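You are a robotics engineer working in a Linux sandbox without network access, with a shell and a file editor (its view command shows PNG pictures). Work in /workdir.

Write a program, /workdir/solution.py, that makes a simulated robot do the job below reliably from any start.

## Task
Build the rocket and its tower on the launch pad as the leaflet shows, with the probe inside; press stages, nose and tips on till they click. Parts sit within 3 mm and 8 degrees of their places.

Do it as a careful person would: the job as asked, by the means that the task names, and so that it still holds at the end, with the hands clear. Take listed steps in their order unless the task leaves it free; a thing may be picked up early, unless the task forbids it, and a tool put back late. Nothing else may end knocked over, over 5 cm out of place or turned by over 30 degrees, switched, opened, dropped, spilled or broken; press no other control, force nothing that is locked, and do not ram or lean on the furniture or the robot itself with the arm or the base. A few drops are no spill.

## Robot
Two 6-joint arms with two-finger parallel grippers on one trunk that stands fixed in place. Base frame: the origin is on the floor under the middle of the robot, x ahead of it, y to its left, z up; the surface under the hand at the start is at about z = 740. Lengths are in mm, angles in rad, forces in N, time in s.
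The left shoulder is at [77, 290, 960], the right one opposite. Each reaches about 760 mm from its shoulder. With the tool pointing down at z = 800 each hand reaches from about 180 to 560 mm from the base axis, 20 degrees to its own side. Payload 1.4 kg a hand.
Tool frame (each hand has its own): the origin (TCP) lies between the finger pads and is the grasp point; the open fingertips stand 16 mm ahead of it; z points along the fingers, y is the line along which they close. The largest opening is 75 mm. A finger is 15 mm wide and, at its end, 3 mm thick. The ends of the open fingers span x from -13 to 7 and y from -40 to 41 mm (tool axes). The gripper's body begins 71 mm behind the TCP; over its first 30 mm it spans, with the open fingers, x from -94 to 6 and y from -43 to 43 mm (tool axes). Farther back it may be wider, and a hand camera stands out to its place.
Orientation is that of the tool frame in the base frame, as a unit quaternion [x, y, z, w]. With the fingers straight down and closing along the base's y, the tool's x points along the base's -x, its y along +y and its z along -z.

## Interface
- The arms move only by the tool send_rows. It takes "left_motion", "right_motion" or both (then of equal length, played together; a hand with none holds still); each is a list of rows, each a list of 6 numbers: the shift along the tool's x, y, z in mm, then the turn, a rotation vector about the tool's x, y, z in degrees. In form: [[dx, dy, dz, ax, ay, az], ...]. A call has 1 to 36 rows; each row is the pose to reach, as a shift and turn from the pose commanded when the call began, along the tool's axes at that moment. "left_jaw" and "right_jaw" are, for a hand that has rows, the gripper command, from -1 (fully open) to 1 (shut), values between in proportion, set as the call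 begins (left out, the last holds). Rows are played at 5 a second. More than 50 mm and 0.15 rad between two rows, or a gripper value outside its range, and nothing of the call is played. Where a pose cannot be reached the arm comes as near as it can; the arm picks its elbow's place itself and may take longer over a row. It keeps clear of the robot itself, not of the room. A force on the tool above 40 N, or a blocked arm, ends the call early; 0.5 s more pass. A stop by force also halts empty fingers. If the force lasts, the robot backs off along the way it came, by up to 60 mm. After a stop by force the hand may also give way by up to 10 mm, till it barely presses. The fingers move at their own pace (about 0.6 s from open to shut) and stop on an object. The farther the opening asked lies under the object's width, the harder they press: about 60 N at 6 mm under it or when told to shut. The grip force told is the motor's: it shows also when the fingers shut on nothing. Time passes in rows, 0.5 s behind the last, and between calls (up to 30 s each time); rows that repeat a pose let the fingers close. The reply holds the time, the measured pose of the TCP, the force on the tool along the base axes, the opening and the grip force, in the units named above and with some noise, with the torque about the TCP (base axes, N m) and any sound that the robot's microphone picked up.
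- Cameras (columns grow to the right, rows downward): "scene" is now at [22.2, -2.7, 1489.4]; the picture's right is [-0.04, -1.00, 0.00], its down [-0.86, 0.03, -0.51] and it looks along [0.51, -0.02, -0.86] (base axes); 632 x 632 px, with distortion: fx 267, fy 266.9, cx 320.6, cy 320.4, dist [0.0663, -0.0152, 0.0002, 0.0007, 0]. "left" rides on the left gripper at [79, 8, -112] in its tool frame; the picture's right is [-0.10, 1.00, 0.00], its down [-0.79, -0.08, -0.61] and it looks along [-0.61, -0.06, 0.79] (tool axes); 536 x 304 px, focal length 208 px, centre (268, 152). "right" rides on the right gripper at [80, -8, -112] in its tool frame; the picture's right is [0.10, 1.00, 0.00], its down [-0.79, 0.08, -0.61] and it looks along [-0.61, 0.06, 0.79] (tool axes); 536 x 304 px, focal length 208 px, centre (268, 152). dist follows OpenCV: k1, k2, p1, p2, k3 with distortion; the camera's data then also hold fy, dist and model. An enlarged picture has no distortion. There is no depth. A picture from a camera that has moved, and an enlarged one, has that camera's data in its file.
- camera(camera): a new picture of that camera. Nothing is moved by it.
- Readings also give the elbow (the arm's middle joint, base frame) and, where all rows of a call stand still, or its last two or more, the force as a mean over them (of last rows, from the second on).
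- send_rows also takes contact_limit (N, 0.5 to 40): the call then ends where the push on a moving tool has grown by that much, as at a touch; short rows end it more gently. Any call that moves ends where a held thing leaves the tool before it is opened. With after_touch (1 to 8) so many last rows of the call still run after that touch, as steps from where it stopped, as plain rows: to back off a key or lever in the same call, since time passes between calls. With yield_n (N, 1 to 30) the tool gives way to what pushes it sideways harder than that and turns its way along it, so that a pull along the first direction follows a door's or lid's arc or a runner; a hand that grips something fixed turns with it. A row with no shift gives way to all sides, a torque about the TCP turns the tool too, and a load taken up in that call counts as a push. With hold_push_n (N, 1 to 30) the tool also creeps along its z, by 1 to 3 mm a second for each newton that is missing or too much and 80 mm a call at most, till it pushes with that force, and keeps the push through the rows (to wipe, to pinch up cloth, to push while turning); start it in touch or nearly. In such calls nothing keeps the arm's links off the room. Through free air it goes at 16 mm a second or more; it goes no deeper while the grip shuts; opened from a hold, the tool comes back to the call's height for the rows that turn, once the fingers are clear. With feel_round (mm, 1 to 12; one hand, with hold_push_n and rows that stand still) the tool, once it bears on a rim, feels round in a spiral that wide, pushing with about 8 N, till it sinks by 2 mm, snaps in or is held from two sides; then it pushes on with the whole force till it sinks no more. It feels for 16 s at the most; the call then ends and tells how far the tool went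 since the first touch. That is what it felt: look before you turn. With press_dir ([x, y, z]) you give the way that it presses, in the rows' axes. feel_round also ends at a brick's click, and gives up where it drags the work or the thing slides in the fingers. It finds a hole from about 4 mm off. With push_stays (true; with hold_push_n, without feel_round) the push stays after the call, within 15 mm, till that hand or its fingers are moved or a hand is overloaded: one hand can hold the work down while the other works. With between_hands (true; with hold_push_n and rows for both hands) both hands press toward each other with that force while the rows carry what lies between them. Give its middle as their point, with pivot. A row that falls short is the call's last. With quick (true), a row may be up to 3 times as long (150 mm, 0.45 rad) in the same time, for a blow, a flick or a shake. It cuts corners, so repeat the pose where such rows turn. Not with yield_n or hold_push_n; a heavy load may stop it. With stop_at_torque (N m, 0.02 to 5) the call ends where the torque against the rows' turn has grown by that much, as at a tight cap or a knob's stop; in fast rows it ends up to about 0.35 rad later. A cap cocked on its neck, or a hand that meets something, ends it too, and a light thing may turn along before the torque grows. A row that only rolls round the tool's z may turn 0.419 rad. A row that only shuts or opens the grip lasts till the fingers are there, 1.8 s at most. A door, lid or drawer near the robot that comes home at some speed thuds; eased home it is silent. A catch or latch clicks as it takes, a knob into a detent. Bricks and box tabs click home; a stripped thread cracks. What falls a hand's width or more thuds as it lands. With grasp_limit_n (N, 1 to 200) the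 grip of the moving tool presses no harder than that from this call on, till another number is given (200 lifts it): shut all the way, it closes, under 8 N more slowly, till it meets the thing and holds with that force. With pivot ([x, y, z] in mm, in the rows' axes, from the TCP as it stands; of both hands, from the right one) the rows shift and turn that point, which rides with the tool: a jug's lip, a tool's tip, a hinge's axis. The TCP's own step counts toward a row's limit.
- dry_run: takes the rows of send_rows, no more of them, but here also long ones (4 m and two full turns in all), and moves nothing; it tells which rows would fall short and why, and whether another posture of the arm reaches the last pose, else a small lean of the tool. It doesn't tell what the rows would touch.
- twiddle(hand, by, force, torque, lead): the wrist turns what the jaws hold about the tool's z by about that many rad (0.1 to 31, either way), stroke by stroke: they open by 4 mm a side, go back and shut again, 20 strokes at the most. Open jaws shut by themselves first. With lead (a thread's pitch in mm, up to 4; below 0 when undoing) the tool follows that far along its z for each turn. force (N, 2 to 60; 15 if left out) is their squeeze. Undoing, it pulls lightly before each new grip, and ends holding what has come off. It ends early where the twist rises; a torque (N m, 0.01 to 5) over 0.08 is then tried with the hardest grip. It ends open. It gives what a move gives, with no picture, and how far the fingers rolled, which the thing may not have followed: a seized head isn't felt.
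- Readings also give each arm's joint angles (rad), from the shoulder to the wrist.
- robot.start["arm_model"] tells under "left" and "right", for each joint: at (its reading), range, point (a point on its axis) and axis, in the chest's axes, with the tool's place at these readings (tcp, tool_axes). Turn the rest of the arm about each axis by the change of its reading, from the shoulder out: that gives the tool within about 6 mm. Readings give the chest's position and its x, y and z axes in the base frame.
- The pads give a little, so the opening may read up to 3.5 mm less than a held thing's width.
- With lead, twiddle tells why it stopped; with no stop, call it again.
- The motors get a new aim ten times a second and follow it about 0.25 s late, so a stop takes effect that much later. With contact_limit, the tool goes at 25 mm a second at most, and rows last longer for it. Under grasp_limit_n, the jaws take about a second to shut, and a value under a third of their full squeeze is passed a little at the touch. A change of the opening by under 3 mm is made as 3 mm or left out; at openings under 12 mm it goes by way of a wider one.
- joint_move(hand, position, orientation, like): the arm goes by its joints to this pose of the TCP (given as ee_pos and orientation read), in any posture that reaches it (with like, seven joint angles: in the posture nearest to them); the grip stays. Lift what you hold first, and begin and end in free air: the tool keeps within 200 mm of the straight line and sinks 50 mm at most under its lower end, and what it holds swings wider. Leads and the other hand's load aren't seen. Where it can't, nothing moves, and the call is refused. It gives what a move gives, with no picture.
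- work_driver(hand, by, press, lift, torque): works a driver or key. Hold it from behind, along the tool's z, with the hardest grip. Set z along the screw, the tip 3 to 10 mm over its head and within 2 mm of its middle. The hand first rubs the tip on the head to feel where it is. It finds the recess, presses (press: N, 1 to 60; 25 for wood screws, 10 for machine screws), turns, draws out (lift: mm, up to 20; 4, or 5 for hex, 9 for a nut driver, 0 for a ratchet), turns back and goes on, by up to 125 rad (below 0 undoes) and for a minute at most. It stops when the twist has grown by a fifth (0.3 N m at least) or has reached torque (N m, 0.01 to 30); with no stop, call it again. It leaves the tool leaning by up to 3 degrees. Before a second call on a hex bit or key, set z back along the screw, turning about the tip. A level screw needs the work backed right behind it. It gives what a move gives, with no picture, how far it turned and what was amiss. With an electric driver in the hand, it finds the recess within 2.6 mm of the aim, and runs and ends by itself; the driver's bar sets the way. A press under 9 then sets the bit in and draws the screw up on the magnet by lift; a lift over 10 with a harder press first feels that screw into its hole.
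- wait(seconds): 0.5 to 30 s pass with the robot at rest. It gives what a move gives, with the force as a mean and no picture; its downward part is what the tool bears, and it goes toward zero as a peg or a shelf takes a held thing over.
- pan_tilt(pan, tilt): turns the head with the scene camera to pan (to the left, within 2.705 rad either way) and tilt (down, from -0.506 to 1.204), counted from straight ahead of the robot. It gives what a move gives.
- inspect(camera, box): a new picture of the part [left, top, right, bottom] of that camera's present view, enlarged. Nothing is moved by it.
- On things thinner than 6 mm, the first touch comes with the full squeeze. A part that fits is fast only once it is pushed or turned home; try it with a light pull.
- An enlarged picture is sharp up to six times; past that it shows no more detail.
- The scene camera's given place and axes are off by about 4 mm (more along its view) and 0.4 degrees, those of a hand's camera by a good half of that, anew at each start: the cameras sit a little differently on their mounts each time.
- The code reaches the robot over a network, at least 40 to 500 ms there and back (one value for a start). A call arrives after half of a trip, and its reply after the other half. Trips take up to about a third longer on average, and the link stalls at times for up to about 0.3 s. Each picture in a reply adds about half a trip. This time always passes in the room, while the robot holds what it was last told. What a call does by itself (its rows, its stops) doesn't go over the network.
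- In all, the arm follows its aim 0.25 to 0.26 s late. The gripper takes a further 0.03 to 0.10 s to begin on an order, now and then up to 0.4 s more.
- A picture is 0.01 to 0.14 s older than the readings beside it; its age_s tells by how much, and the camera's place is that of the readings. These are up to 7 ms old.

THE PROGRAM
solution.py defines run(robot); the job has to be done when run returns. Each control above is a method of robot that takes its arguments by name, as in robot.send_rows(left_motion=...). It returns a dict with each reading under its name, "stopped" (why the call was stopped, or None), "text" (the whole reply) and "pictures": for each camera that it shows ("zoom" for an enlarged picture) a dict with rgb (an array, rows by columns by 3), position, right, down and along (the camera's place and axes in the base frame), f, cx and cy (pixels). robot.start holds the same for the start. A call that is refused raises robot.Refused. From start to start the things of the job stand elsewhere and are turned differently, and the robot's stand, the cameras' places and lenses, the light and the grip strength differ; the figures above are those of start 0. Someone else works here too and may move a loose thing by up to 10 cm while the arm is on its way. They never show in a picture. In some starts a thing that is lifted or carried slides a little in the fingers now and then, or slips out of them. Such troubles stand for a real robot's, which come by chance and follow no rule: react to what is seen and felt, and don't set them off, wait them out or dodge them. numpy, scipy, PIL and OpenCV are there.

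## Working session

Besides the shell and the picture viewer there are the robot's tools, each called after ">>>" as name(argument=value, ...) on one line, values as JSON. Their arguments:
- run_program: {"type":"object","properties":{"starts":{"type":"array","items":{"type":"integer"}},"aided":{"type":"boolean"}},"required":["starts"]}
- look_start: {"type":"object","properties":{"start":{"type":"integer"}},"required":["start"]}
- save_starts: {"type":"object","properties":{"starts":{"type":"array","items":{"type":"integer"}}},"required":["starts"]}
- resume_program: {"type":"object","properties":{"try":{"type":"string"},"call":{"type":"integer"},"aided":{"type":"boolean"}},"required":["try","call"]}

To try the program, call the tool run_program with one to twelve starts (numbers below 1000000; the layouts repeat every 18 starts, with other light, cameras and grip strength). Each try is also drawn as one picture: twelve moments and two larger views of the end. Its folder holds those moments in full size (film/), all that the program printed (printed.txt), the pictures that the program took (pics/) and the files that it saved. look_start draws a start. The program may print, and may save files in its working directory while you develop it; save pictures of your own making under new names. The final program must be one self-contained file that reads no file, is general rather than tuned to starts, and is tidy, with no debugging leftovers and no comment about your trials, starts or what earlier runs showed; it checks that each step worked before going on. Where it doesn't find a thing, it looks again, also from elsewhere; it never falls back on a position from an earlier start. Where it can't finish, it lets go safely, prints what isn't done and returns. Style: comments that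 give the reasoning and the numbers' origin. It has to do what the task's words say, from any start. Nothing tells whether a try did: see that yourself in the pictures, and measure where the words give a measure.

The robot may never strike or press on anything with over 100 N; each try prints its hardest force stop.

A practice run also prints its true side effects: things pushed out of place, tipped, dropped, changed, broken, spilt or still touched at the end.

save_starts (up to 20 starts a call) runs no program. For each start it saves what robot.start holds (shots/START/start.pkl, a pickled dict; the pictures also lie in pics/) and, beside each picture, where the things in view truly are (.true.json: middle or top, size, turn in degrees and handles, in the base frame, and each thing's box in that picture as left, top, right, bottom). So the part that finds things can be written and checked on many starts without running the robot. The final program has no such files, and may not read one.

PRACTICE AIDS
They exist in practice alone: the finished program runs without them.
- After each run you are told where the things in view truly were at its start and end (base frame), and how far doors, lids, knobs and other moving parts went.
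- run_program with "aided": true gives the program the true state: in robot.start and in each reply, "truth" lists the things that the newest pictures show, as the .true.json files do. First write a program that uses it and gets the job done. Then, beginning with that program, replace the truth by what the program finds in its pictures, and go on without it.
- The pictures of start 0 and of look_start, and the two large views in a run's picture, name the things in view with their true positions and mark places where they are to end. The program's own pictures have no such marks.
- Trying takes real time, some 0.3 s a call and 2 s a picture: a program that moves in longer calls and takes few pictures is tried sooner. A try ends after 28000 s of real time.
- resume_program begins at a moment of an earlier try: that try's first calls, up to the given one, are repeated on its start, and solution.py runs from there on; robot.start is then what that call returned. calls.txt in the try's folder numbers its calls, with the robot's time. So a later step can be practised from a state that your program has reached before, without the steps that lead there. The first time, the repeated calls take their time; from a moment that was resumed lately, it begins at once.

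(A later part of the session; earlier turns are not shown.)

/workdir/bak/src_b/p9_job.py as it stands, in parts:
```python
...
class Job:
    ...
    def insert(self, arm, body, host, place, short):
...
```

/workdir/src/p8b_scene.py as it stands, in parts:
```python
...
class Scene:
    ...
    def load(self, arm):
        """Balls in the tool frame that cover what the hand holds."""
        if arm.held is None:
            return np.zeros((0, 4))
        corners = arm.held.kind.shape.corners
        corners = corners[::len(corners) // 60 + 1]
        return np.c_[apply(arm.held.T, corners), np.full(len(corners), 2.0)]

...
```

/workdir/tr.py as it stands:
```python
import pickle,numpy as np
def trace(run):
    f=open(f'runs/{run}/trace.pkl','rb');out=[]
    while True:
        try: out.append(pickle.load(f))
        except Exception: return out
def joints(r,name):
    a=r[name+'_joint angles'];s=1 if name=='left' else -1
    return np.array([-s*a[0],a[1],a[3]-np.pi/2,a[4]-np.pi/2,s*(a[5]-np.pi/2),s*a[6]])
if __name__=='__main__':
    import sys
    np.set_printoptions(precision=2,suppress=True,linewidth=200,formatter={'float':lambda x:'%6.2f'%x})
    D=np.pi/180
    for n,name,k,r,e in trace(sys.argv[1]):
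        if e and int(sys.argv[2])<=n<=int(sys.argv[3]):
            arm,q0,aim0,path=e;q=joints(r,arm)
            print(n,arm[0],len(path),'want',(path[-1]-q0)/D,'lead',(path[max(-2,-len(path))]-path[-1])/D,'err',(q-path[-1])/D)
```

View /workdir/tmp/m.png

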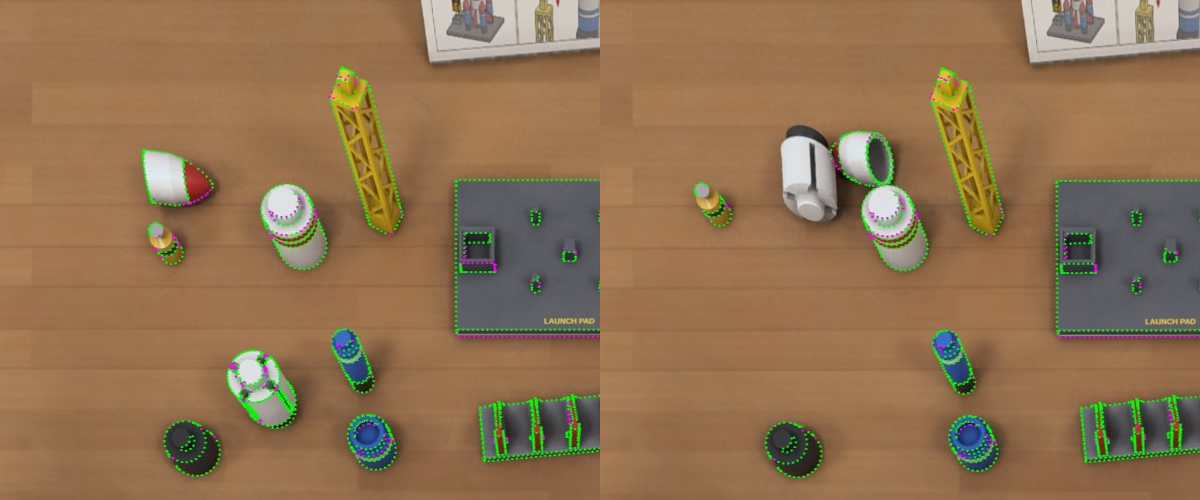

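```bash
cd /workdir; cat src/p4_parts.py
```

```text
# ---------------------------------------------------------------------------
# The parts. Sizes are read off enlarged pictures; each frame has its origin under the part
# as it stands in the rocket, and z up.
# ---------------------------------------------------------------------------

SPINS = [rot(2, a * DEG) for a in range(0, 360, 10)]


def grips(width, points, headings=(0,)):
    """Tool poses that pinch a part at each (x, z), at every lean about the closing line; higher up
    where the fingertips' corners (7 mm from the pinch each way) would come within 3.5 mm of its foot."""
    return [(shift(x, 0, max(z, 3.5 + 7 * (np.cos(lean) + abs(np.sin(lean))))) @ rot(2, heading * DEG) @ rot(1, -lean)
             @ TOOL_DOWN @ shift(*-PINCH), width)
            for x, z in points for heading in headings for lean in np.arange(-180, 180, 7.5) * DEG]


def column(radius, top, x=0.0, y=0.0, half=(0.0, 0.0)):
    """An upright rounded box that a part fills: what the hand has to keep out of."""
    return (x, y, *half, radius, top)


def distances(points, room):
    """From each point (..., 3) to the nearest of some columns."""
    x, y, yaw, half_x, half_y, radius, top = room.astype(np.float32).T
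    px, py, pz = np.moveaxis(points.astype(np.float32), -1, 0)[..., None]
    dx, dy, c, s = px - x, py - y, np.cos(yaw), np.sin(yaw)
    a, b = np.maximum(np.abs(c * dx + s * dy) - half_x, 0), np.maximum(np.abs(c * dy - s * dx) - half_y, 0)
    a, b = np.maximum(np.sqrt(a * a + b * b) - radius, 0), np.maximum(pz - top, 0)
    return np.sqrt((a * a + b * b).min(-1, initial=1e8))


def stud(radius, z0, z1, colour):
    return [(radius, z0, colour), (radius, z1 - 1, colour), (radius - 1, z1, colour), (0, z1, colour)]


class Kind:
    """One sort of thing. `alike` are the turns after which it is the same; `lying` are its
    poses at rest on a table other than standing; `depth` is how far it slides into its seat.
    `makeshift` holds are good enough to bring it nearer, but not to fit it."""

    def __init__(self, name, solids, columns, holds=(), alike=(np.eye(4),), lying=(), depth=0.0, clicks=False,
                 makeshift=()):
        self.name, self.shape, self.columns = name, Shape(solids), np.array(columns, float)
        holds = [(G, width, sound) for group, sound in ((holds, True), (makeshift, False))
                 for G, width in group if self.fits_in_hand(G, width)]
        self.grips, self.widths, self.sound = (np.array([hold[k] for hold in holds]) for k in range(3))
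        self.alike, self.round = np.array(alike), alike is SPINS
        self.depth, self.clicks = depth, clicks
        self.height = self.shape.corners[:, 2].max()
        self.rests = [np.eye(4)]
        for R in lying:
            self.rests.append(shift(*-apply(R, self.shape.centre)[:2], -apply(R, self.shape.corners)[:, 2].min()) @ R)

    def fits_in_hand(self, G, width):
        """Do only the fingers' inner faces touch the part?"""
        centres, radii = hand_balls(G[None], width + 1)
        gaps = distances(centres[0], self.room(np.eye(4))) - radii
        return ((gaps > np.where(np.arange(len(radii)) < 2 * len(FINGER_BALLS), 0, 5)) | (centres[0, :, 2] < -radii - 5)).all()

    def nearest(self, T, goal):
        """T, turned by that one of the like turns which brings it nearest to `goal`."""
        return T @ self.alike[np.trace((inverse(goal) @ T @ self.alike)[:, :3, :3], axis1=1, axis2=2).argmax()]

    def room(self, T):
        """The columns that it fills at a pose, as (x, y, yaw, half length, half width, radius, top)."""
        if T[2, 2] > 0.97:
            c = self.columns
            return np.c_[apply(T, c[:, [0, 1, 5]])[:, :2], np.full(len(c), yaw_of(T)), c[:, 2:5], c[:, 5] + T[2, 3]]
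        heading = np.arctan2(T[1, 2], T[0, 2])
        corners = apply(rot(2, -heading) @ T, self.shape.corners)
        low, high = corners.min(0), corners.max(0)
        return np.array([[*apply(rot(2, heading), (low + high) / 2)[:2], heading, *(high - low)[:2] / 2, 0, high[2]]])


class Assembly:
    """Things that stand on one another, as one upright kind with one shape."""
    rests = alike = [np.eye(4)]

    def __init__(self, things):
        self.things, self.shape = things, self
        self.corners = np.vstack([apply(T, shape.corners) for shape, T in things])
        self.centre = (self.corners.min(0) + self.corners.max(0)) / 2
        self.radius = np.linalg.norm(self.corners - self.centre, axis=1).max() + 0.5

    def edges(self, eye):
        edges = [(shape.edges(apply(inverse(T), eye)), T) for shape, T in self.things]
        return (np.vstack([apply(T, points) for (points, _), T in edges]),
                np.vstack([along @ T[:3, :3].T for (_, along), T in edges]))

    def hit(self, eye, rays):
        hits = [(shape.hit(apply(inverse(T), eye), rays @ T[:3, :3]), T) for shape, T in self.things]
        return first_hit([(t, normal @ T[:3, :3].T, colour) for (t, normal, colour), T in hits])


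def tail_solids():
    """A nozzle, a core with the stud, and four sectors whose lips form the T-slots."""
    solids = [Turned([(0, 0, 0), (18.7, 0, BLACK), (18, 15, BLACK), (24, 15, WHITE), (24, 20, WHITE),
                      (12.7, 20, WHITE)] + stud(12.7, 59.5, 68, WHITE)[1:]),
              prism([apply(Q, (13.1, y, 0))[:2] for Q in QUARTERS for y in (-4.4, 4.4)], (20, 59.5), WHITE)]
    arc = np.linspace(np.arcsin(4.4 / 24), np.arccos(4.4 / 24), 12)
    for Q in QUARTERS:
        solids.append(prism([*(24 * np.c_[np.cos(arc), np.sin(arc)]), (13.1, 4.4), (4.4, 13.1)], (20, 59.5), WHITE, Q))
        solids += [prism([(20.4, 2.4 * s), (23.9, 2.4 * s), (23.6, 4.4 * s), (20.4, 4.4 * s)], (20, 58), WHITE, Q)
                   for s in (-1, 1)]
        solids.append(box((23.5, 23.8), (-2.4, 2.4), (20, 58), GREY, Q))    # the dark inside, as it shows between the lips
    return solids


PAD_TOP = 12.3
PINS = [apply(Q, (33.23, 33.23, 0))[:2] for Q in QUARTERS]
SOCKET_Y = 90.0
RACK_TOP = 6.0
RACK_ROWS = (-54, -18, 18, 54)
RACK_SLOTS = [shift(-23, y, RACK_TOP) for y in RACK_ROWS]
ON_SIDE = [rot(1, 90 * DEG)]

PAD = Kind('pad',
           [box((-73.6, 73.6), (-73.6, 111.7), (1.5, PAD_TOP), SLATE),
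            box((-73.6, 73.6), (-73.6, 111.7), (0, 1.5), UNKNOWN), square_post(5.85, PAD_TOP, 25.6, 1, SLATE)]
           + [Turned([(0, PAD_TOP, 0)] + stud(3.75, PAD_TOP, 30, SLATE), pin) for pin in PINS]
           + [box((12.25, 16.8), (-16.8, 16.8), (PAD_TOP, 25), SLATE, shift(0, SOCKET_Y, 0) @ Q) for Q in QUARTERS],
           [column(0, PAD_TOP, 0, 19, (74, 93)), column(0, 26, half=(6, 6)), column(0, 25, 0, SOCKET_Y, (17, 17))]
           + [column(4, 30, *pin) for pin in PINS])
RACK = Kind('rack',
            [box((-25.3, 26.3), (-72, 72), (0, RACK_TOP), GREY)]
            + [box((-11.4, 22.5), (y + 2.7 * s, y + 6.4 * s), (RACK_TOP, 16), GREY) for y in RACK_ROWS for s in (-1, 1)],
            [column(0, RACK_TOP, half=(26, 72))] + [column(0, 16, 5.5, y, (17, 6.4)) for y in RACK_ROWS])
TAIL = Kind('tail', tail_solids(), [column(24, 60), column(13, 68)],
            grips(48, [(0, 38)], (25, 35, 45, 55, 65)), QUARTERS, [rot(1, 90 * DEG) @ rot(2, 45 * DEG)], depth=13.6)
FIN = Kind('fin',
           [box((0, 5.9), (-4, 4), (0, 39), RED),
            Block([(x, y, z) for x, z in ((5.9, 0), (46, 0), (46, 13), (11, 39), (5.9, 39)) for y in (-2.05, 2.05)], RED)],
           [column(0, 39, 3, 0, (3, 4))] + [column(0, top, x, 0, (5, 2)) for x, top in ((11, 39), (21, 35), (31, 28), (41, 20))],
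           grips(4.1, [(22, 23), (28, 22), (33, 21.5)], (0, 180)),
           lying=[rot(0, 88 * DEG), rot(0, -88 * DEG)], depth=40)
BOOSTER = Kind('booster',
               [Turned([(0, 0, 0), (10.9, 0, BLACK), (11, 18.8, BLACK), (12, 18.8, BLUE), (12, 53.9, BLUE),
                        (12, 59.1, WHITE), (12, 66, BLUE)] + stud(7.5, 66, 74, BLUE))],
               [column(12, 66), column(7.5, 74)], grips(24, [(0, 46), (0, 56)]), SPINS, ON_SIDE, depth=18)
TIP = Kind('tip',
           [Turned([(0, 0, 0), (12, 0, RED), (12, 8, RED), (10.5, 14.4, RED), (7.9, 20, RED), (3.9, 25, RED),
                    (1.3, 28.2, RED), (0, 28.2, RED)])],
           [column(12, 14), column(9.5, 21), column(5, 29)], grips(24, [(0, 11.5)]), SPINS, [rot(1, 108 * DEG)],
           depth=8, clicks=True, makeshift=grips(24, [(0, 17), (0, 22)]))
LOWER_TANK = Kind('lower tank',
                  [Turned([(0, 0, 0), (24, 0, WHITE), (24, 30, WHITE), (24, 35, RED), (24, 37, WHITE),
                           (24, 42, RED), (24, 46, WHITE)] + stud(14.9, 46, 55, WHITE))],
                  [column(24, 46), column(15, 55)], grips(48, [(0, 22), (0, 32)]), SPINS, ON_SIDE,
                  depth=8.5, clicks=True)
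COLLAR = Kind('collar',
              [Turned([(0, 0, 0), (24, 0, BLACK), (24, 8, BLACK), (20, 22, BLACK)] + stud(8.9, 22, 31, BLACK))],
              [column(24, 14), column(22, 22), column(9, 31)], grips(48, [(0, 11.5)]), SPINS, [rot(1, 106 * DEG)],
              depth=9, clicks=True)
UPPER_TANK = Kind('upper tank',
                  [Turned([(0, 0, 0), (20, 0, BLUE), (20, 19.9, BLUE), (20, 25.1, WHITE), (20, 30, BLUE)]
                          + stud(16.5, 30, 38, BLUE)[:3]
                          + [(12.4, 38, BLUE), (11.4, 37, BLUE), (11.4, 30, BLUE), (0, 30, BLUE)])],
                  [column(20, 30), column(16.6, 38)], grips(40, [(0, 15)]), SPINS, ON_SIDE, depth=9, clicks=True)
PROBE = Kind('probe',
             [Turned([(0, 0, 0), (11, 0, GOLD), (11, 11.45, GOLD), (11, 16.5, NAVY), (11, 21.5, GOLD),
                      (3.5, 25.5, GLINT), (6.9, 29.5, GLINT), (7, 30.7, SILVER), (0, 30.7, SILVER)])],
             [column(11, 23), column(7, 31)], grips(22, [(0, 20), (0, 13)]), SPINS, ON_SIDE, depth=8)
NOSE = Kind('nose',
            [Turned([(0, 34, 0), (13.5, 34, UNKNOWN), (17, 21, GREY), (17, 1.3, GREY), (18.4, 0, WHITE), (20, 0, WHITE),
                     (20, 22, WHITE), (16.9, 34.1, WHITE), (12.8, 42.7, RED), (8.4, 50.2, RED), (2, 57, RED), (0, 57, RED)])],
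            [column(20, 30), column(17, 41), column(11, 52), column(5, 57)], grips(40, [(0, 13)]), SPINS,
            [rot(1, 104.5 * DEG), rot(1, 114 * DEG)], depth=8, clicks=True)
TOWER = Kind('tower',
             [box((-12, 12), (-12, 12), (0, 11), YELLOW), box((-12, 12), (-12, 12), (135, 140), YELLOW),
              square_post(5, 140, 154, 1.3, YELLOW), box((-11.5, 11.5), (-11.5, 11.5), (11, 135), UNKNOWN)]
             + [box((10, 12), (10, 12), (11, 135), YELLOW, Q) for Q in QUARTERS],
             [column(0, 140, half=(12, 12)), column(0, 154, half=(5, 5))], grips(24, [(0, 85), (0, 102)]), QUARTERS,
             ON_SIDE, depth=13)
TOWER_ARM = Kind('tower arm',
                 [box((5.35, 11), (-11, 11), (0, 12.45), YELLOW, Q) for Q in QUARTERS]
                 + [box((11, 66.1), (-6.85, 6.85), (0, 12), YELLOW)]
                 + [box((x, x + 5.05), (-7.1, 7.1), (1.3, 12.25), BLACK) for x in (38.25, 48.3, 58.35)],
                 [column(0, 13, half=(11, 11)), column(0, 12.3, 38.5, 0, (27.5, 7))],
                 grips(22, [(0, 11.5)], (0, 180)) + grips(14, [(26, 11.5), (45, 11.5)], (0, 180)),
                 lying=[rot(0, 90 * DEG), rot(0, -90 * DEG)], depth=14,
                 makeshift=grips(32, [(0, 11.5), (30, 11.5), (52, 11.5)], (-30, 30, 150, 210)))

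# Open fingers on either side of the finished tower. Leaning by 75 degrees or more, they pass 10 mm under its arm.
ASTRIDE = Kind('tower', TOWER.shape.solids, TOWER.columns,
               [(G, width) for G, width in grips(38, [(-5, 98)]) if G[0, 2] > 0.94 and -0.3 < G[2, 2] < 0.01])

# The leaflet, step by step: the part, the step that gave its seat (None: the pad), and its place there.
# Of like parts the far ones come first, so that the hand need not reach over the near ones.
STEPS = ([(TAIL, None, shift(0, 0, PAD_TOP))]
         + [(FIN, 0, QUARTERS[k] @ shift(13.6, 0, 19)) for k in (0, 1, 3, 2)]
         + [(BOOSTER, None, shift(*PINS[k], PAD_TOP)) for k in (0, 3, 1, 2)]
         + [(TIP, 5 + k, shift(0, 0, 66)) for k in range(4)]
         + [(LOWER_TANK, 0, shift(0, 0, 59.7)), (COLLAR, 13, shift(0, 0, 46)), (UPPER_TANK, 14, shift(0, 0, 22)),
            (PROBE, 15, shift(0, 0, 30)), (NOSE, 15, shift(0, 0, 30)), (TOWER, None, shift(0, SOCKET_Y, PAD_TOP)),
            (TOWER_ARM, 18, shift(0, 0, 140) @ rot(2, -90 * DEG))])
```

```bash
cd /workdir; for d in runs/0[23]*; do if [ -f $d/log.txt ] && grep -q "left the tool\|not in the hand\|has slid\|    slid [a-z]" $d/log.txt; then echo "$d: $(awk '/^== step/{if($4=="pick")n++; s=$3" "$4" "$5} /left the tool/{printf "[OUT pick#%d %s] ",n,s} /    slid [a-z]/{printf "(slid#%d %s) ",n,$2}' $d/log.txt)"; fi; done | cut -c1-220; ls runs | grep -c "^0[23]"
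```

```text
runs/024_start1: (slid#4 fin) (slid#5 fin) (slid#7 fin) (slid#9 booster) 
runs/024_start2: (slid#2 fin) (slid#3 fin) (slid#5 fin) 
runs/024_start3: (slid#2 fin) (slid#3 fin) (slid#5 fin) 
runs/024_start5: [OUT pick#2 0 deliver tail] [OUT pick#2 0 deliver tail] [OUT pick#3 0 deliver tail] 
runs/025_start13: (slid#0 tower) (slid#0 tower) 
runs/025_start14: (slid#0 tower) 
runs/025_start17: (slid#0 tower) (slid#0 tower) (slid#0 tower) (slid#0 tower) 
runs/025_start4: (slid#0 nose) (slid#0 tower) (slid#0 tower) (slid#0 tower) 
runs/025_start7: (slid#0 tower) (slid#0 tower) 
runs/026_start0: (slid#1 tower) (slid#7 fin) (slid#9 fin) (slid#10 fin) (slid#10 fin) 
runs/026_start2: (slid#3 fin) (slid#4 fin) (slid#5 fin) (slid#11 tip) (slid#18 probe) (slid#18 probe) (slid#18 probe) (slid#19 nose) 
runs/026_start5: (slid#1 tail) (slid#4 tail) (slid#7 fin) (slid#9 fin) (slid#10 fin) (slid#28 tower) (slid#29 tower) (slid#30 tower) (slid#31 tower) (slid#32 tower) 
runs/026_start7: (slid#4 fin) 
runs/029_start36: (slid#1 tower) (slid#5 fin) (slid#6 fin) (slid#7 fin) (slid#8 fin) (slid#23 nose) (slid#25 nose) 
runs/029_start38: (slid#2 fin) (slid#2 fin) (slid#6 fin) (slid#20 nose) [OUT pick#23 19 pick tower] 
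runs/029_start41: (slid#3 fin) (slid#4 fin) (slid#12 tip) (slid#21 nose) (slid#24 tower) 
runs/029_start47: (slid#2 fin) (slid#2 fin) (slid#3 fin) (slid#4 fin) (slid#6 fin) (slid#21 nose) (slid#24 tower) (slid#24 tower) (slid#28 tower) 
runs/029_start49: (slid#4 fin) (slid#4 fin) (slid#4 fin) (slid#4 fin) (slid#5 fin) 
runs/029_start53: (slid#5 fin) (slid#7 fin) (slid#7 fin) (slid#8 booster) (slid#15 tip) (slid#23 tower) (slid#23 tower) 
runs/032_start41: (slid#0 tower) (slid#0 tower) (slid#0 tower) (slid#0 tower) (slid#0 tower) (slid#0 tower) 
runs/035_start41: (slid#0 tower) (slid#0 tower) 
runs/036_start54: (slid#1 tower) (slid#2 booster) (slid#4 tail) (slid#7 fin) (slid#9 fin) [OUT pick#16 11 deliver tip] (slid#19 lower) (slid#22 probe) (slid#23 nose) (slid#25 tower) (slid#25 tower) (slid#25 tower) (slid#
runs/036_start55: (slid#3 fin) (slid#7 fin) (slid#13 tip) (slid#20 nose) 
runs/036_start57: (slid#3 fin) (slid#5 fin) 
runs/036_start58: (slid#7 fin) (slid#11 booster) (slid#16 tip) (slid#17 tip) 
runs/036_start59: (slid#2 fin) (slid#3 fin) (slid#3 fin) (slid#21 nose) (slid#23 tower) (slid#23 tower) (slid#24 tower) (slid#24 tower) 
runs/036_start60: (slid#3 fin) (slid#6 fin) (slid#13 tip) (slid#15 tip) (slid#21 nose) 
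runs/036_start65: (slid#3 fin) (slid#5 fin) (slid#6 fin) (slid#6 fin) (slid#7 fin) (slid#11 booster) 
runs/036_start66: (slid#3 fin) (slid#3 fin) (slid#3 fin) (slid#6 fin) (slid#13 tip) (slid#19 nose) 
runs/037_start65: (slid#3 tip) 
runs/038_start56: [OUT pick#1 0 deliver tail] 
runs/038_start61: (slid#5 fin) (slid#22 tower) 
runs/038_start62: (slid#1 tail) (slid#2 fin) (slid#5 fin) (slid#5 fin) 
runs/038_start63: (slid#2 fin) (slid#3 fin) (slid#5 fin) (slid#20 tower) 
runs/038_start64: (slid#5 fin) (slid#19 nose) (slid#22 tower) 
runs/038_start68: (slid#2 tail) (slid#3 tail) (slid#3 tail) (slid#4 tail) (slid#8 tail) (slid#9 tail) (slid#9 tail) (slid#9 tail) (slid#10 tail) (slid#10 tail) (slid#11 tail) (slid#11 tail) (slid#14 tail) 
runs/038_start69: (slid#2 fin) (slid#2 fin) (slid#3 fin) (slid#3 fin) (slid#4 fin) (slid#4 fin) (slid#4 fin) (slid#6 fin) (slid#6 fin) (slid#23 tower) (slid#23 tower) (slid#24 tower) (slid#25 tower) 
runs/038_start70: (slid#2 fin) (slid#3 fin) (slid#3 fin) (slid#5 fin) (slid#22 tower) 
runs/038_start71: (slid#3 tail) (slid#3 tail) (slid#4 fin) (slid#4 fin) (slid#5 fin) (slid#5 fin) (slid#5 fin) (slid#5 tail) [OUT pick#6 0 deliver tail] 
runs/038_start83: (slid#1 tail) (slid#2 fin) (slid#4 fin) [OUT pick#4 2 deliver fin] (slid#6 fin) 
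59
```

```bash
cd /workdir; grep -v "travel\|  pic \|hover\|slide \|stops so far" runs/038_start71/log.txt | sed -n '19,110p' | sed 's/  */ /g' | cut -c1-130
```

```text
== step 0 pick nose left cost 20.86 lean 46 at [675. 189. 768.] table short 0.0 t 248 call 28
!! SETBACK the nose is not between the fingers
== recover ['nose']
== step 0 pick nose left cost 24.11 lean 39 at [672. 191. 768.] table short 0.0 t 281 call 38
 gripped 39.2 after 1 [-0.01 0.02 0. 0.68 -1.03 0.58]
 lifted True [ 0. 0.2 0. -0.33 0.21 -0.27] 39.2
== step 0 deliver nose left cost 15.38 lean 38 at [395. 540. 768.] table short 0.0 t 304 call 47
 put down [-0.1 0.05 0.28 0.02 1.78 1.13] [-1.1, -1.5, 2.9]
== step 0 pick tail left cost 0.21 lean 30 at [485. 237. 786.] seat short 0 t 334 call 57
 gripped 47.2 after 1 [-0.17 -0.13 -0.28 0.37 -0.82 -1.02]
 lifted True [ 0.1 -0.19 0.05 -0.32 0.32 0.08] 47.2
== step 0 deliver tail left cost 0.11 lean 30 at [556. 74. 799.] seat short 0 t 353 call 67
 landed [-0.29 0.07 14.49] [-0.82 0.31 0.05] F [-0.3, -0.3, 0.6]
 slid [ 7.38 -3.78 0.76] [-1.56 -1.11 0.07] F [2.3, -1.3, 3.0]
 slid tail 0.43 0.99 [-0.44 -0.27 0.05 1.23 -1.66 1.33]
 landed [ 2.11 -1.43 6.52] [-0.82 -0.72 0.37] F [0.0, 0.4, -0.2]
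 slid tail 0.67 0.83 [ 0.33 0.33 -0.15 -0.94 1.18 -1.21]
 slid [ 4.82 -2.26 0.62] [-0.67 -1.05 0.25] F [-0.8, 1.0, 3.4]
 left [ 0.73 -0.18 -2.48] [0.65 1.06 1.86] F [2.6, -0.6, 0.7]
== step 1 pick fin right cost 7.27 lean 23 at [418. 7. 778.] table short 0.0 t 442 call 106
 slid fin 0.64 0.84 [ 0.11 -0.87 0.13 0.17 -0.16 1.27]
 gripped 3.1 after 0 [ 0.09 -0.79 0.13 -0.03 -0.17 -0.66]
 lifted True [-0.09 -0.66 0.2 -0.04 0.26 0.01] 3.1
== step 1 deliver fin right cost 6.75 lean 21 at [350. -2. 772.] table short 0.0 t 463 call 115
 slid fin 0.66 0.82 [ 0.31 -2.82 0.12 0.62 0.04 -0.21]
 put down [-0.18 -0.29 -0.13 0.09 -0.21 4.27] [-3.0, -3.5, 4.3]
== step 1 pick fin left cost 0.64 lean 30 at [349. 19. 770.] seat short 0 t 483 call 124
 gripped 3.1 after 0 [-0.08 -0.22 -0.25 0.22 -0.43 -1.13]
 lifted True [ 0.07 -0.37 0.21 -0.78 0.32 -0.42] 3.1
== step 1 deliver fin left cost 0.48 lean 30 at [509. 70. 801.] seat short 0 t 503 call 135
!! SETBACK the tail is not as it was left
== recover []
== step 1 deliver fin left cost 0.44 lean 30 at [508. 70. 801.] seat short 0 t 521 call 143
 landed [ 1.01 -0.57 37.67] [-0.28 -0.52 0.24] F [0.1, -0.9, -0.3]
 slid [ 9.32 -7.22 4.28] [-1.18 -1.98 0.43] F [0.1, 0.6, 3.2]
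 slid fin 0.44 0.87 [0.28 1.13 0.52 0.35 0.09 0.96]
 landed [-0.16 -0.13 39.28] [-0.3 0.45 0.07] F [0.2, 0.1, 0.4]
 slid [ 6.44 -5.26 4.73] [-1.03 -0.7 0.08] F [-0.9, 0.9, 2.1]
 landed [-0.3 -0.04 37.43] [-0.53 -0.35 0.06] F [-0.5, 0.3, 0.3]
 slid [ 6.24 -5.05 4.31] [-1.39 -1.8 0.04] F [-1.7, 0.8, 2.8]
 slid fin 0.3 0.66 [ 0.34 1.07 0.27 -1.21 0.22 0.53]
 landed [ 1.08 -0.18 41.07] [-0.1 -2.03 0.4 ] F [-1.9, 1.3, 0.2]
 slid [ 6.15 -5.13 3.44] [-1.02 -3.04 0.64] F [1.0, -0.6, 3.1]
 landed [-3.66 1.14 42.91] [ 0.57 -0. 0.21] F [-1.6, 0.9, 1.1]
 slid [-4.43 1.85 43.06] [0.71 0.37 0.07] F [-1.1, 0.8, 3.9]
 landed [ 2.24 0.7 42.79] [ 0.7 -0.02 0.04] F [-0.3, 0.1, 2.0]
 slid [ 0.59 1.47 42.94] [ 1.05 0.46 -0.08] F [-1.2, 1.6, 1.9]
 slid fin 0.01 0.86 [ 0.61 1.86 0.22 -2.41 0.65 0.99]
!! SETBACK the fin does not go in
== recover []
 slid tail 0.41 0.82 [-3.68 -0.34 2.76 0.17 -3.5 0.37]
== step 0 deliver fin left cost 12.2 lean 26 at [378. 9. 773.] table short 0.0 t 809 call 302
 put down [-0.25 -0.06 0.38 1.98 -1.91 -0.52] [-0.1, 0.0, 2.0]
== step 0 pick tail left cost 0.17 lean 30 at [555. 78. 799.] seat short 0 t 827 call 311
 gripped 47.2 after 1 [-0.12 0.32 0.05 1.07 0.2 1.2 ]
 lifted True [ 0.16 0.08 -0.1 -0.34 0.24 0.2 ] 47.2
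== step 0 deliver tail left cost 0.1 lean 30 at [555. 73. 797.] seat short 0 t 840 call 320
 !! heard: thud
 !! stopped in row 7 (left hand): the held thing left the tool; the commanded pose is now the measured one
!! SETBACK the tail has slipped out
== recover []
!! SETBACK the tail is not in the hand
== recover ['tail']
!! SETBACK no way is found to fit the tail
== recover ['tail']
!! SETBACK no way is found to fit the tail
== recover ['tail']
!! SETBACK no way is found to fit the tail
end 1689
```

```bash
cd /workdir; python3 - <<'E'
import sys;sys.path.insert(0,'/workdir')
from tr import *
for run in ('038_start71','038_start68'):
  for n,nm,k,r,e in trace(run):
    if 'truth' in r:
        t=[t for t in r['truth'] if 'pad' in t['name']]
        if t: print(run,n,t[0]);break
E
grep -v "travel\|  pic \|hover\|slide \|stops so far" runs/038_start83/log.txt | sed -n '/step 2 pick/,$p' | sed 's/  */ /g' | cut -c1-150 | head -60
```

```text
== step 2 pick fin right cost 5.62 lean 45 at [367. -24. 774.] seat short 18 t 361 call 92
 gripped 3.2 after 1 [ 0.06 -0.53 -0.12 -0.1 -0.35 -1.36]
 lifted True [ 0.09 0.45 0.05 -0.8 0.43 -0.28] 3.2
== step 2 deliver fin right cost 3.89 lean 45 at [562. 14. 800.] seat short 18 t 372 call 100
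 landed [ 0.27 -0.36 36.65] [-0.61 -0.13 0.48] F [4.7, 2.4, 0.2]
 slid [-0.77 0.99 15.76] [-0.31 0.27 0.47] F [-0.6, 0.4, 1.4]
 left [ 0.05 -0.17 3.65] [0.81 0.14 0.79] F [0.5, -0.7, 0.9]
== step 2 pick fin left cost 3.57 lean 53 at [562. 27. 802.] seat short 0 t 437 call 132
 slid fin 0.41 0.82 [ 0.65 0.19 -0.25 -0.05 -0.12 -0.92]
 gripped 3.2 after 1 [-0.19 1.05 -0.01 -0.53 1.29 -0.98]
== recover ['fin']
== step 2 deliver fin left cost 3.12 lean 52 at [564. 25. 800.] seat short 0 t 479 call 154
 !! stopped in row 6 (left hand): the held thing left the tool; the commanded pose is now the measured one
!! SETBACK the fin has slipped out
== recover []
!! SETBACK the fin is not in the hand
== recover ['fin']
 found fin [545.49 38.7 756.3 ] 0.03 was -
== step 2 pick fin right cost 5.94 lean 45 at [385. -94. 774.] seat short 18 t 541 call 183
 gripped 3.2 after 2 [-0.18 -0.98 -0.23 2.43 -0.02 -0.13]
 lifted True [ 0.07 0.7 0.09 -0.54 0.42 -0.54] 3.2
== step 2 deliver fin right cost 4.08 lean 45 at [564. 11. 799.] seat short 18 t 556 call 192
!! SETBACK the tail is not as it was left
== recover []
== step 2 deliver fin right cost 4.02 lean 45 at [564. 11. 799.] seat short 18 t 579 call 201
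 landed [ 0.72 0.28 36.95] [-1. -0.63 -0.14] F [2.8, 0.4, 0.8]
 slid [ 0.06 0.62 17. ] [-0.7 -0.09 -0.17] F [1.0, 0.0, 1.1]
 left [-0.11 0.21 1.4 ] [0.48 0.38 1.54] F [-0.7, -0.7, 0.7]
== step 3 pick fin right cost 4.78 lean -15 at [ 397. -128. 777.] seat short 0 t 640 call 238
 slid fin 0.13 0.94 [-0.11 -0.51 -0.08 -0.34 1.32 0.4 ]
 gripped 3.2 after 2 [ 0.25 0.3 -0.26 -1.15 -0.65 -0.73]
 lifted True [-0.24 -0.19 -0.13 -0.21 0.37 -0.16] 3.2
== step 3 deliver fin right cost 2.59 lean -15 at [562. -73. 803.] seat short 0 t 654 call 250
 landed [-0.11 -0.53 34.35] [-0.62 -0.12 -0.66] F [1.0, -0.6, -1.0]
 slid [ 0.54 -1.25 1.66] [-1.24 -1.21 -0.52] F [1.7, -0.1, 3.1]
 slid [ 0.48 -1.16 1.72] [-1.1 -1.05 -0.63] F [-3.9, -0.7, 1.2]
 left [ 0.13 -0.42 1.12] [ 0.61 -0.13 -1.31] F [7.6, 1.6, 0.4]
!! SETBACK no way is found to fit the fin
== recover []
 !! stopped in row 7 (right hand): the force on the tool passed its limit at 40 N (the readings are from after the stop); the commanded pose is now th
!! SETBACK the right arm was stopped on its way
== recover []
!! SETBACK the right arm did not get where it was sent
== recover []
 !! stopped in row 8 (right hand): the force on the tool passed its limit at 40 N (the readings are from after the stop); the commanded pose is now th
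!! SETBACK the right arm was stopped on its way
== recover []
!! SETBACK no way is found to fit the fin
== recover []
 !! stopped in row 7 (right hand): the force on the tool passed its limit at 40 N (the readings are from after the stop); the commanded pose is now th
!! SETBACK the right arm was stopped on its way
== recover []
 !! stopped in row 8 (right hand): the force on the tool passed its limit at 40 N (the readings are from after the stop); the commanded pose is now th
!! SETBACK the right arm was stopped on its way
== recover []
!! SETBACK no way is found to fit the fin
== recover []
!! SETBACK the right arm did not get where it was sent
end 736
```

```bash
cd /workdir; python3 - <<'E'
import sys;sys.path.insert(0,'/workdir')
from tr import *
np.set_printoptions(precision=0,suppress=True,linewidth=200)
for n,nm,k,r,e in trace('038_start83'):
    if n>=276 and 'right_ee_pos' in r and nm!='camera':
        print(n,nm,len(k.get('right_motion',[])),np.array(r['right_ee_pos']),np.degrees(joints(r,'right')),np.array(r['right_contact_force']),(r['stopped'] or '')[:30], np.degrees(e[3][-1]) if e else '')
E
grep -n "Q_MIN =\|Q_MAX =" -A1 src/p2*; grep -c . runs/038_start83/log.txt; grep "pad" runs/038_start71/printed.txt | head -3; tail -3 runs/038_start71/calls.txt | cut -c1-200
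```

```text
277 send_rows 7 [580. -57. 827.] [  16.   73.  -60.  -21.   16. -105.] [-23.  -6.  -3.] stopped in row 7 (right hand): [  16.   71.  -69.   -7.   16. -105.]
278 joint_move 0 [574. -58. 810.] [  16.   74.  -60.  -20.   16. -105.] [ 6.  2. -1.]  
279 send_rows 9 [594. -53. 867.] [  16.   69.  -61.  -22.   16. -105.] [-19.  -5.  -4.]  [  16.   70.  -63.  -13.   16. -105.]
280 send_rows 9 [570. -58. 820.] [  17.   72.  -58.  -20.   16. -105.] [-14.  -3.  -6.]  [  17.   70.  -63.  -13.   16. -105.]
281 joint_move 0 [571. -58. 825.] [  17.   72.  -60.  -19.   16. -105.] [2. 2. 0.]  
282 send_rows 8 [581. -55. 820.] [  17.   74.  -60.  -21.   16. -105.] [-21.  -6.  -2.] stopped in row 8 (right hand): [  17.   73.  -72.   -6.   16. -105.]
283 joint_move 0 [569. -59. 796.] [  17.   76.  -60.  -20.   16. -105.] [ 3.  1. -2.]  
284 send_rows 9 [585. -54. 858.] [  17.   69.  -60.  -20.   16. -105.] [-11.  -3.  -2.]  [  17.   70.  -60.  -14.   16. -105.]
285 send_rows 8 [571. -57. 830.] [  17.   72.  -60.  -18.   16. -105.] [ 1.  0. -2.]  [  17.   70.  -60.  -14.   16. -105.]
287 send_rows 8 [596. -53. 877.] [  16.   68.  -61.  -22.   16. -105.] [-21.  -5.  -6.]  [  16.   69.  -64.  -12.   16. -104.]
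288 send_rows 10 [570. -58. 821.] [  17.   71.  -56.  -21.   16. -105.] [ 3. -0. -2.] stopped in row 7 (right hand): [  17.   69.  -64.  -12.   16. -104.]
289 joint_move 0 [570. -58. 815.] [  17.   72.  -58.  -21.   16. -105.] [ 5.  1. -1.]  
290 send_rows 8 [574. -57. 805.] [  17.   74.  -59.  -22.   16. -105.] [-20.  -5.  -1.] stopped in row 8 (right hand): [  17.   74.  -71.   -8.   16. -105.]
291 joint_move 0 [564. -60. 785.] [  17.   76.  -58.  -21.   16. -105.] [ 8.  2. -2.]  
292 send_rows 8 [572. -56. 837.] [  17.   71.  -60.  -18.   16. -105.] [4. 2. 2.]  [  17.   71.  -60.  -14.   16. -104.]
294 send_rows 8 [592. -53. 881.] [  16.   68.  -62.  -21.   16. -105.] [-8. -2. -2.]  [  16.   69.  -64.  -10.   16. -105.]
295 send_rows 10 [576. -55. 848.] [  17.   68.  -56.  -22.   16. -105.] [-37.  -9.  -8.]  [  17.   69.  -64.  -10.   16. -105.]
296 joint_move 0 [573. -56. 832.] [  17.   70.  -57.  -21.   16. -105.] [8. 2. 0.]  
297 send_rows 36 [ 143. -526. 1035.] [-69.  -9.   9. -14.  -1.   1.] [ 0. -0. -0.]  [-69.  -9.   9. -14.   0.   0.]
6:Q_MIN = np.array([-2.0, -1.5, -1.25, -3.1, -1.53, -2.05])   # the elbow stays 5 degrees from straight
7:Q_MAX = np.array([2.0, 2.05, 1.48, -0.075, 1.53, 2.05])
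8-AXES = (2, 1, 1, 1, 0, 2)
403
496 1311.6 s camera
497 1312.5 s inspect
498 1321.8 s send_rows
```

```bash
cd /workdir; cat tr.py; sed -n 1,120p src/p2_kinematics.py | grep -v "^$" | sed -n '4,22p;78,120p'
```

```text
import pickle,numpy as np
def trace(run):
    f=open(f'runs/{run}/trace.pkl','rb');out=[]
    while True:
        try: out.append(pickle.load(f))
        except Exception: return out
def joints(r,name):
    a=r[name+'_joint angles'];s=1 if name=='left' else -1
    return np.array([-s*a[0],a[1],a[3]-np.pi/2,a[4]-np.pi/2,s*(a[5]-np.pi/2),s*a[6]])
if __name__=='__main__':
    import sys
    np.set_printoptions(precision=2,suppress=True,linewidth=200,formatter={'float':lambda x:'%6.2f'%x})
    D=np.pi/180
    for n,name,k,r,e in trace(sys.argv[1]):
        if e and int(sys.argv[2])<=n<=int(sys.argv[3]):
            arm,q0,aim0,path=e;q=joints(r,arm)
            print(n,arm[0],len(path),'want',(path[-1]-q0)/D,'lead',(path[max(-2,-len(path))]-path[-1])/D,'err',(q-path[-1])/D)
# ---------------------------------------------------------------------------
Q_MIN = np.array([-2.0, -1.5, -1.25, -3.1, -1.53, -2.05])   # the elbow stays 5 degrees from straight
Q_MAX = np.array([2.0, 2.05, 1.48, -0.075, 1.53, 2.05])
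AXES = (2, 1, 1, 1, 0, 2)
LINKS = np.array([(20, 0, 0), (0, 0, 264), (245, 0, 60), (0, 0, -74), (0, 0, 0), (-44, 0, -166.3)], float)
FULL_OPENING = 75.0
TOOL_DOWN = np.diag([-1.0, 1.0, -1.0, 1.0])
PINCH = np.array([0.5, 0.0, 9.0])       # the middle of the fingers' last 15 mm, in the tool frame
def joint_frames(q):
    """For joints (..., 6): the frames (..., 7, 4, 4) of the six joints and of the tool."""
    q = np.asarray(q, float)
    frames = np.empty(q.shape[:-1] + (7, 4, 4))
    T = np.broadcast_to(np.eye(4), q.shape[:-1] + (4, 4)).copy()
    for k, axis in enumerate(AXES):
        i, j = (axis + 1) % 3, (axis + 2) % 3
        c, s = np.cos(q[..., k, None]), np.sin(q[..., k, None])
        T[..., i], T[..., j] = c * T[..., i] + s * T[..., j], c * T[..., j] - s * T[..., i]
        frames[..., k, :, :] = T
        T[..., :3, 3] += T[..., :3, :3] @ LINKS[k]
                      + [(1, 0, 0, z, 46) for z in (0, 60, 120, 180, 264)], float)
def hand_balls(tool, opening):
    """Centres (n, m, 3) and radii (m) of the balls that fill the hand at n tool poses."""
    local = np.zeros((len(tool), 2, len(FINGER_BALLS), 3)) + FINGER_BALLS[:, :3]
    local[..., 1] = (local[..., 1] + np.reshape(opening, (-1, 1, 1)) / 2) * [[1], [-1]]
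    local = np.concatenate([local.reshape(len(tool), -1, 3), np.tile(HAND_BALLS[:, :3], (len(tool), 1, 1))], 1)
    return (local @ tool[:, :3, :3].transpose(0, 2, 1) + tool[:, None, :3, 3],
            np.r_[FINGER_BALLS[:, 3], FINGER_BALLS[:, 3], HAND_BALLS[:, 3]])
def link_balls(shoulder, q):
    frames = (shoulder @ joint_frames(q))[:, LINK_BALLS[:, 0].astype(int)]
    return np.einsum('nmij,mj->nmi', frames[..., :3, :3], LINK_BALLS[:, 1:4]) + frames[..., :3, 3], LINK_BALLS[:, 4]
FINGER_SHAPES = [Shape([Block([(x, side * y, z) for z in (16, -50) for x in (7.3, finger_back(max(z, -39)))
                               for y in (0, finger_thickness(z))], RUBBER),
                        box((-94, 8), (0, side * 28), (-66, -44), UNKNOWN)]) for side in (1, -1)]
CROSSBAR_SHAPE = Shape([box((-155, 155), (-470, 470), (TABLE_Z, 865), UNKNOWN)])     # the robot's own, in the base frame
PALM_SHAPE = Shape([box((-94, 13), (-75, 75), (-90, -58), UNKNOWN)])
```

```bash
cd /workdir; cat > tmp/t62.py <<'E'
import sys;sys.path.insert(0,'/workdir')
from tr import *
import glob
np.set_printoptions(precision=0,suppress=True,linewidth=200)
R=[]
for d in sorted(glob.glob('runs/0[23]*/trace.pkl')):
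    run=d.split('/')[1]
    try:
      for n,nm,k,r,e in trace(run):
        if e and nm=='send_rows':
            arm=e[0];q=np.degrees(joints(r,arm));aim=np.degrees(e[3][-1])
            R.append((run,n,arm,q,aim))
    except Exception as ex: print(run,ex)
pickle.dump(R,open('tmp/q.pkl','wb'))
Q=np.array([r[3] for r in R]);A=np.array([r[4] for r in R])
print(len(Q))
for lo in range(-120,120,15):
    m=(Q[:,5]>=lo)&(Q[:,5]<lo+15)
    out=[]
    for a,b in((-90,-25),(-25,-8),(-8,8),(8,25),(25,90)):
        mm=m&(Q[:,4]>=a)&(Q[:,4]<b)
        out.append('%5.0f(%4d)'%(Q[mm,3].max(),mm.sum()) if mm.any() else ' '*11)
    print(lo,*out)
lag=A[:,3]-Q[:,3]
print(sorted({(r[0],r[2]) for r,l in zip(R,lag) if l>4 and r[3][3]>-35}))
E
OMP_NUM_THREADS=1 python3 tmp/t62.py
```

```text
18891
-120   -22(   5)   -29(  17)   -18( 280)    -4( 231)            
-105   -34(  73)   -20(  76)   -17(  53)    -8( 138)            
-90   -12( 178)   -22( 226)   -49(   7)   -25(  11)            
-75    -3( 351)    -6( 207)   -13(   3)   -15(   9)            
-60    -4( 664)    -7( 491)    -5(  44)   -40(   5)            
-45    -4( 159)    -5( 921)    -4( 144)   -11(  20)            
-30   -50( 116)    -3(1505)    -3( 581)    -5(   4)   -89(   3)
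-15   -19( 156)    -5( 301)    -3(3211)   -35(   1)   -77(  79)
0   -78( 101)                -3(3196)    -4( 285)   -54( 130)
15   -53(   3)                -4( 205)    -2(1179)   -26( 241)
30               -15(   7)    -3(  12)    -4( 739)    -7( 187)
45                -8(  31)   -15(  50)    -6( 711)    -5( 490)
60               -18(  22)   -43(   5)   -13( 240)   -21( 187)
75                -4(   1)   -49(  12)    -6( 169)    -7(  89)
90               -17(  27)   -25(  18)    -5(  65)   -12(  65)
105                -7( 101)    -4(  47)   -26(   6)            
[('026_start2', 'left'), ('029_start47', 'right'), ('036_start65', 'right'), ('038_start61', 'right'), ('038_start69', 'right'), ('038_start83', 'right')]
```

```bash
cd /workdir; python3 - <<'E'
import pickle,numpy as np,itertools
np.set_printoptions(precision=0,suppress=True,linewidth=200)
R=pickle.load(open('tmp/q.pkl','rb'))
print('lagging')
for key,g in itertools.groupby([r for r in R if r[4][3]-r[3][3]>4 and r[3][3]>-35],lambda r:(r[0],r[2])):
    g=list(g);print(key,len(g),g[0][1],g[0][3],g[0][4],g[-1][1],g[-1][3],g[-1][4])
print('ok')
for key,g in itertools.groupby([r for r in R if abs(r[3][5])>90 and r[3][3]>-19],lambda r:(r[0],r[2])):
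    g=list(g);b=max(g,key=lambda r:r[3][3]);print(key,len(g),b[1],b[3],b[4][3].round())
E
```

```text
lagging
('026_start2', 'left') 2 736 [-33.  69. -81. -23.   1.   1.] [-33.  73. -72. -17.   1.   0.] 777 [-38.  65. -74. -27.  24.  26.] [-38.  71. -72. -18.  21.  26.]
('029_start47', 'right') 1 176 [  17.   61.  -62.  -18.   16. -107.] [  17.   62.  -66.   -6.   15. -108.] 176 [  17.   61.  -62.  -18.   16. -107.] [  17.   62.  -66.   -6.   15. -108.]
('036_start65', 'right') 4 855 [ 41.  70. -66. -26. -32. -52.] [ 40.  72. -68. -22. -32. -52.] 865 [ 40.  70. -59. -35. -32. -53.] [ 40.  71. -69. -30. -32. -53.]
('038_start61', 'right') 1 637 [  9.  38. -59.  -9. -11.  46.] [  9.  39. -60.  -4. -12.  47.] 637 [  9.  38. -59.  -9. -11.  46.] [  9.  39. -60.  -4. -12.  47.]
('038_start69', 'right') 3 195 [  19.   70.  -67.  -16.    8. -112.] [  19.   72.  -70.   -8.    7. -113.] 198 [  18.   69.  -65.  -17.    9. -111.] [  18.   70.  -65.  -12.    9. -111.]
('038_start83', 'right') 11 251 [  17.   66.  -60.  -19.   16. -104.] [  17.   64.  -61.  -13.   15. -105.] 295 [  17.   68.  -56.  -22.   16. -105.] [  17.   69.  -64.  -10.   16. -105.]
ok
('022_start2', 'right') 4 218 [  18.   67.  -59.  -13.   15. -107.] -12.0
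('024_start2', 'right') 21 191 [  18.   74.  -67.  -10.   14. -106.] -11.0
('026_start2', 'right') 44 177 [  18.   76.  -73.   -4.   15. -106.] -5.0
('026_start5', 'right') 17 250 [  7.  62. -52. -11.   9. -99.] -11.0
('026_start7', 'left') 1 563 [ -3. -13.  30. -12.  25.  91.] -14.0
('029_start36', 'right') 1 214 [  17.   51.  -32.  -18.    0. -107.] -19.0
('029_start38', 'right') 21 177 [  17.   71.  -64.  -10.   15. -106.] -9.0
('029_start41', 'right') 9 134 [   7.   62.  -54.   -8.   10. -100.] -10.0
('029_start47', 'right') 1 176 [  17.   61.  -62.  -18.   16. -107.] -6.0
('029_start49', 'left') 20 102 [-17.  65. -57. -13. -10. 105.] -12.0
('029_start53', 'left') 1 138 [-17.  63. -51. -18. -15. 104.] -18.0
('036_start54', 'right') 1 223 [  17.   50.  -32.  -18.    0. -107.] -17.0
('036_start59', 'right') 16 157 [   7.   61.  -51.  -12.    9. -100.] -13.0
('036_start65', 'right') 2 206 [  19.   64.  -55.  -16.    9. -109.] -16.0
('038_start62', 'right') 1 318 [-10. -10.   7.  -5.  20.  91.] -4.0
('038_start63', 'left') 11 111 [-15.  70. -66.  -7. -15. 106.] -8.0
('038_start64', 'left') 17 105 [-22.  57. -52.  -4.   0. 106.] -5.0
('038_start69', 'right') 29 166 [  18.   67.  -59.  -14.    9. -111.] -14.0
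('038_start83', 'right') 3 252 [  17.   65.  -57.  -18.   16. -104.] -18.0
```

```bash
cd /workdir; ls runs/038_start83/film runs/038_start83/ck | tr '\n' ' '; python3 - <<'E'
from PIL import Image
import glob
fs=sorted(glob.glob('/workdir/runs/038_start83/film/*'))
print(Image.open(fs[0]).size)
m=Image.new('RGB',(1280,480))
for k,i in enumerate((-4,-3)):
    m.paste(Image.open(fs[i]).convert('RGB').resize((640,480)),(640*k,0))
m.save('/workdir/tmp/m.png')
E
```

```text
runs/038_start83/ck: 100.pkl 132.pkl 154.pkl 183.pkl 192.pkl 201.pkl 238.pkl 250.pkl 27.pkl 276.pkl 286.pkl 293.pkl 36.pkl 41.pkl 57.pkl 66.pkl 92.pkl  runs/038_start83/film: 00_0s.png 01_56s.png 02_79s.png 03_105s.png 04_137s.png 05_161s.png 06_206s.png 07_250s.png 08_311s.png 09_391s.png 10_457s.png 11_545s.png (640, 400)
```

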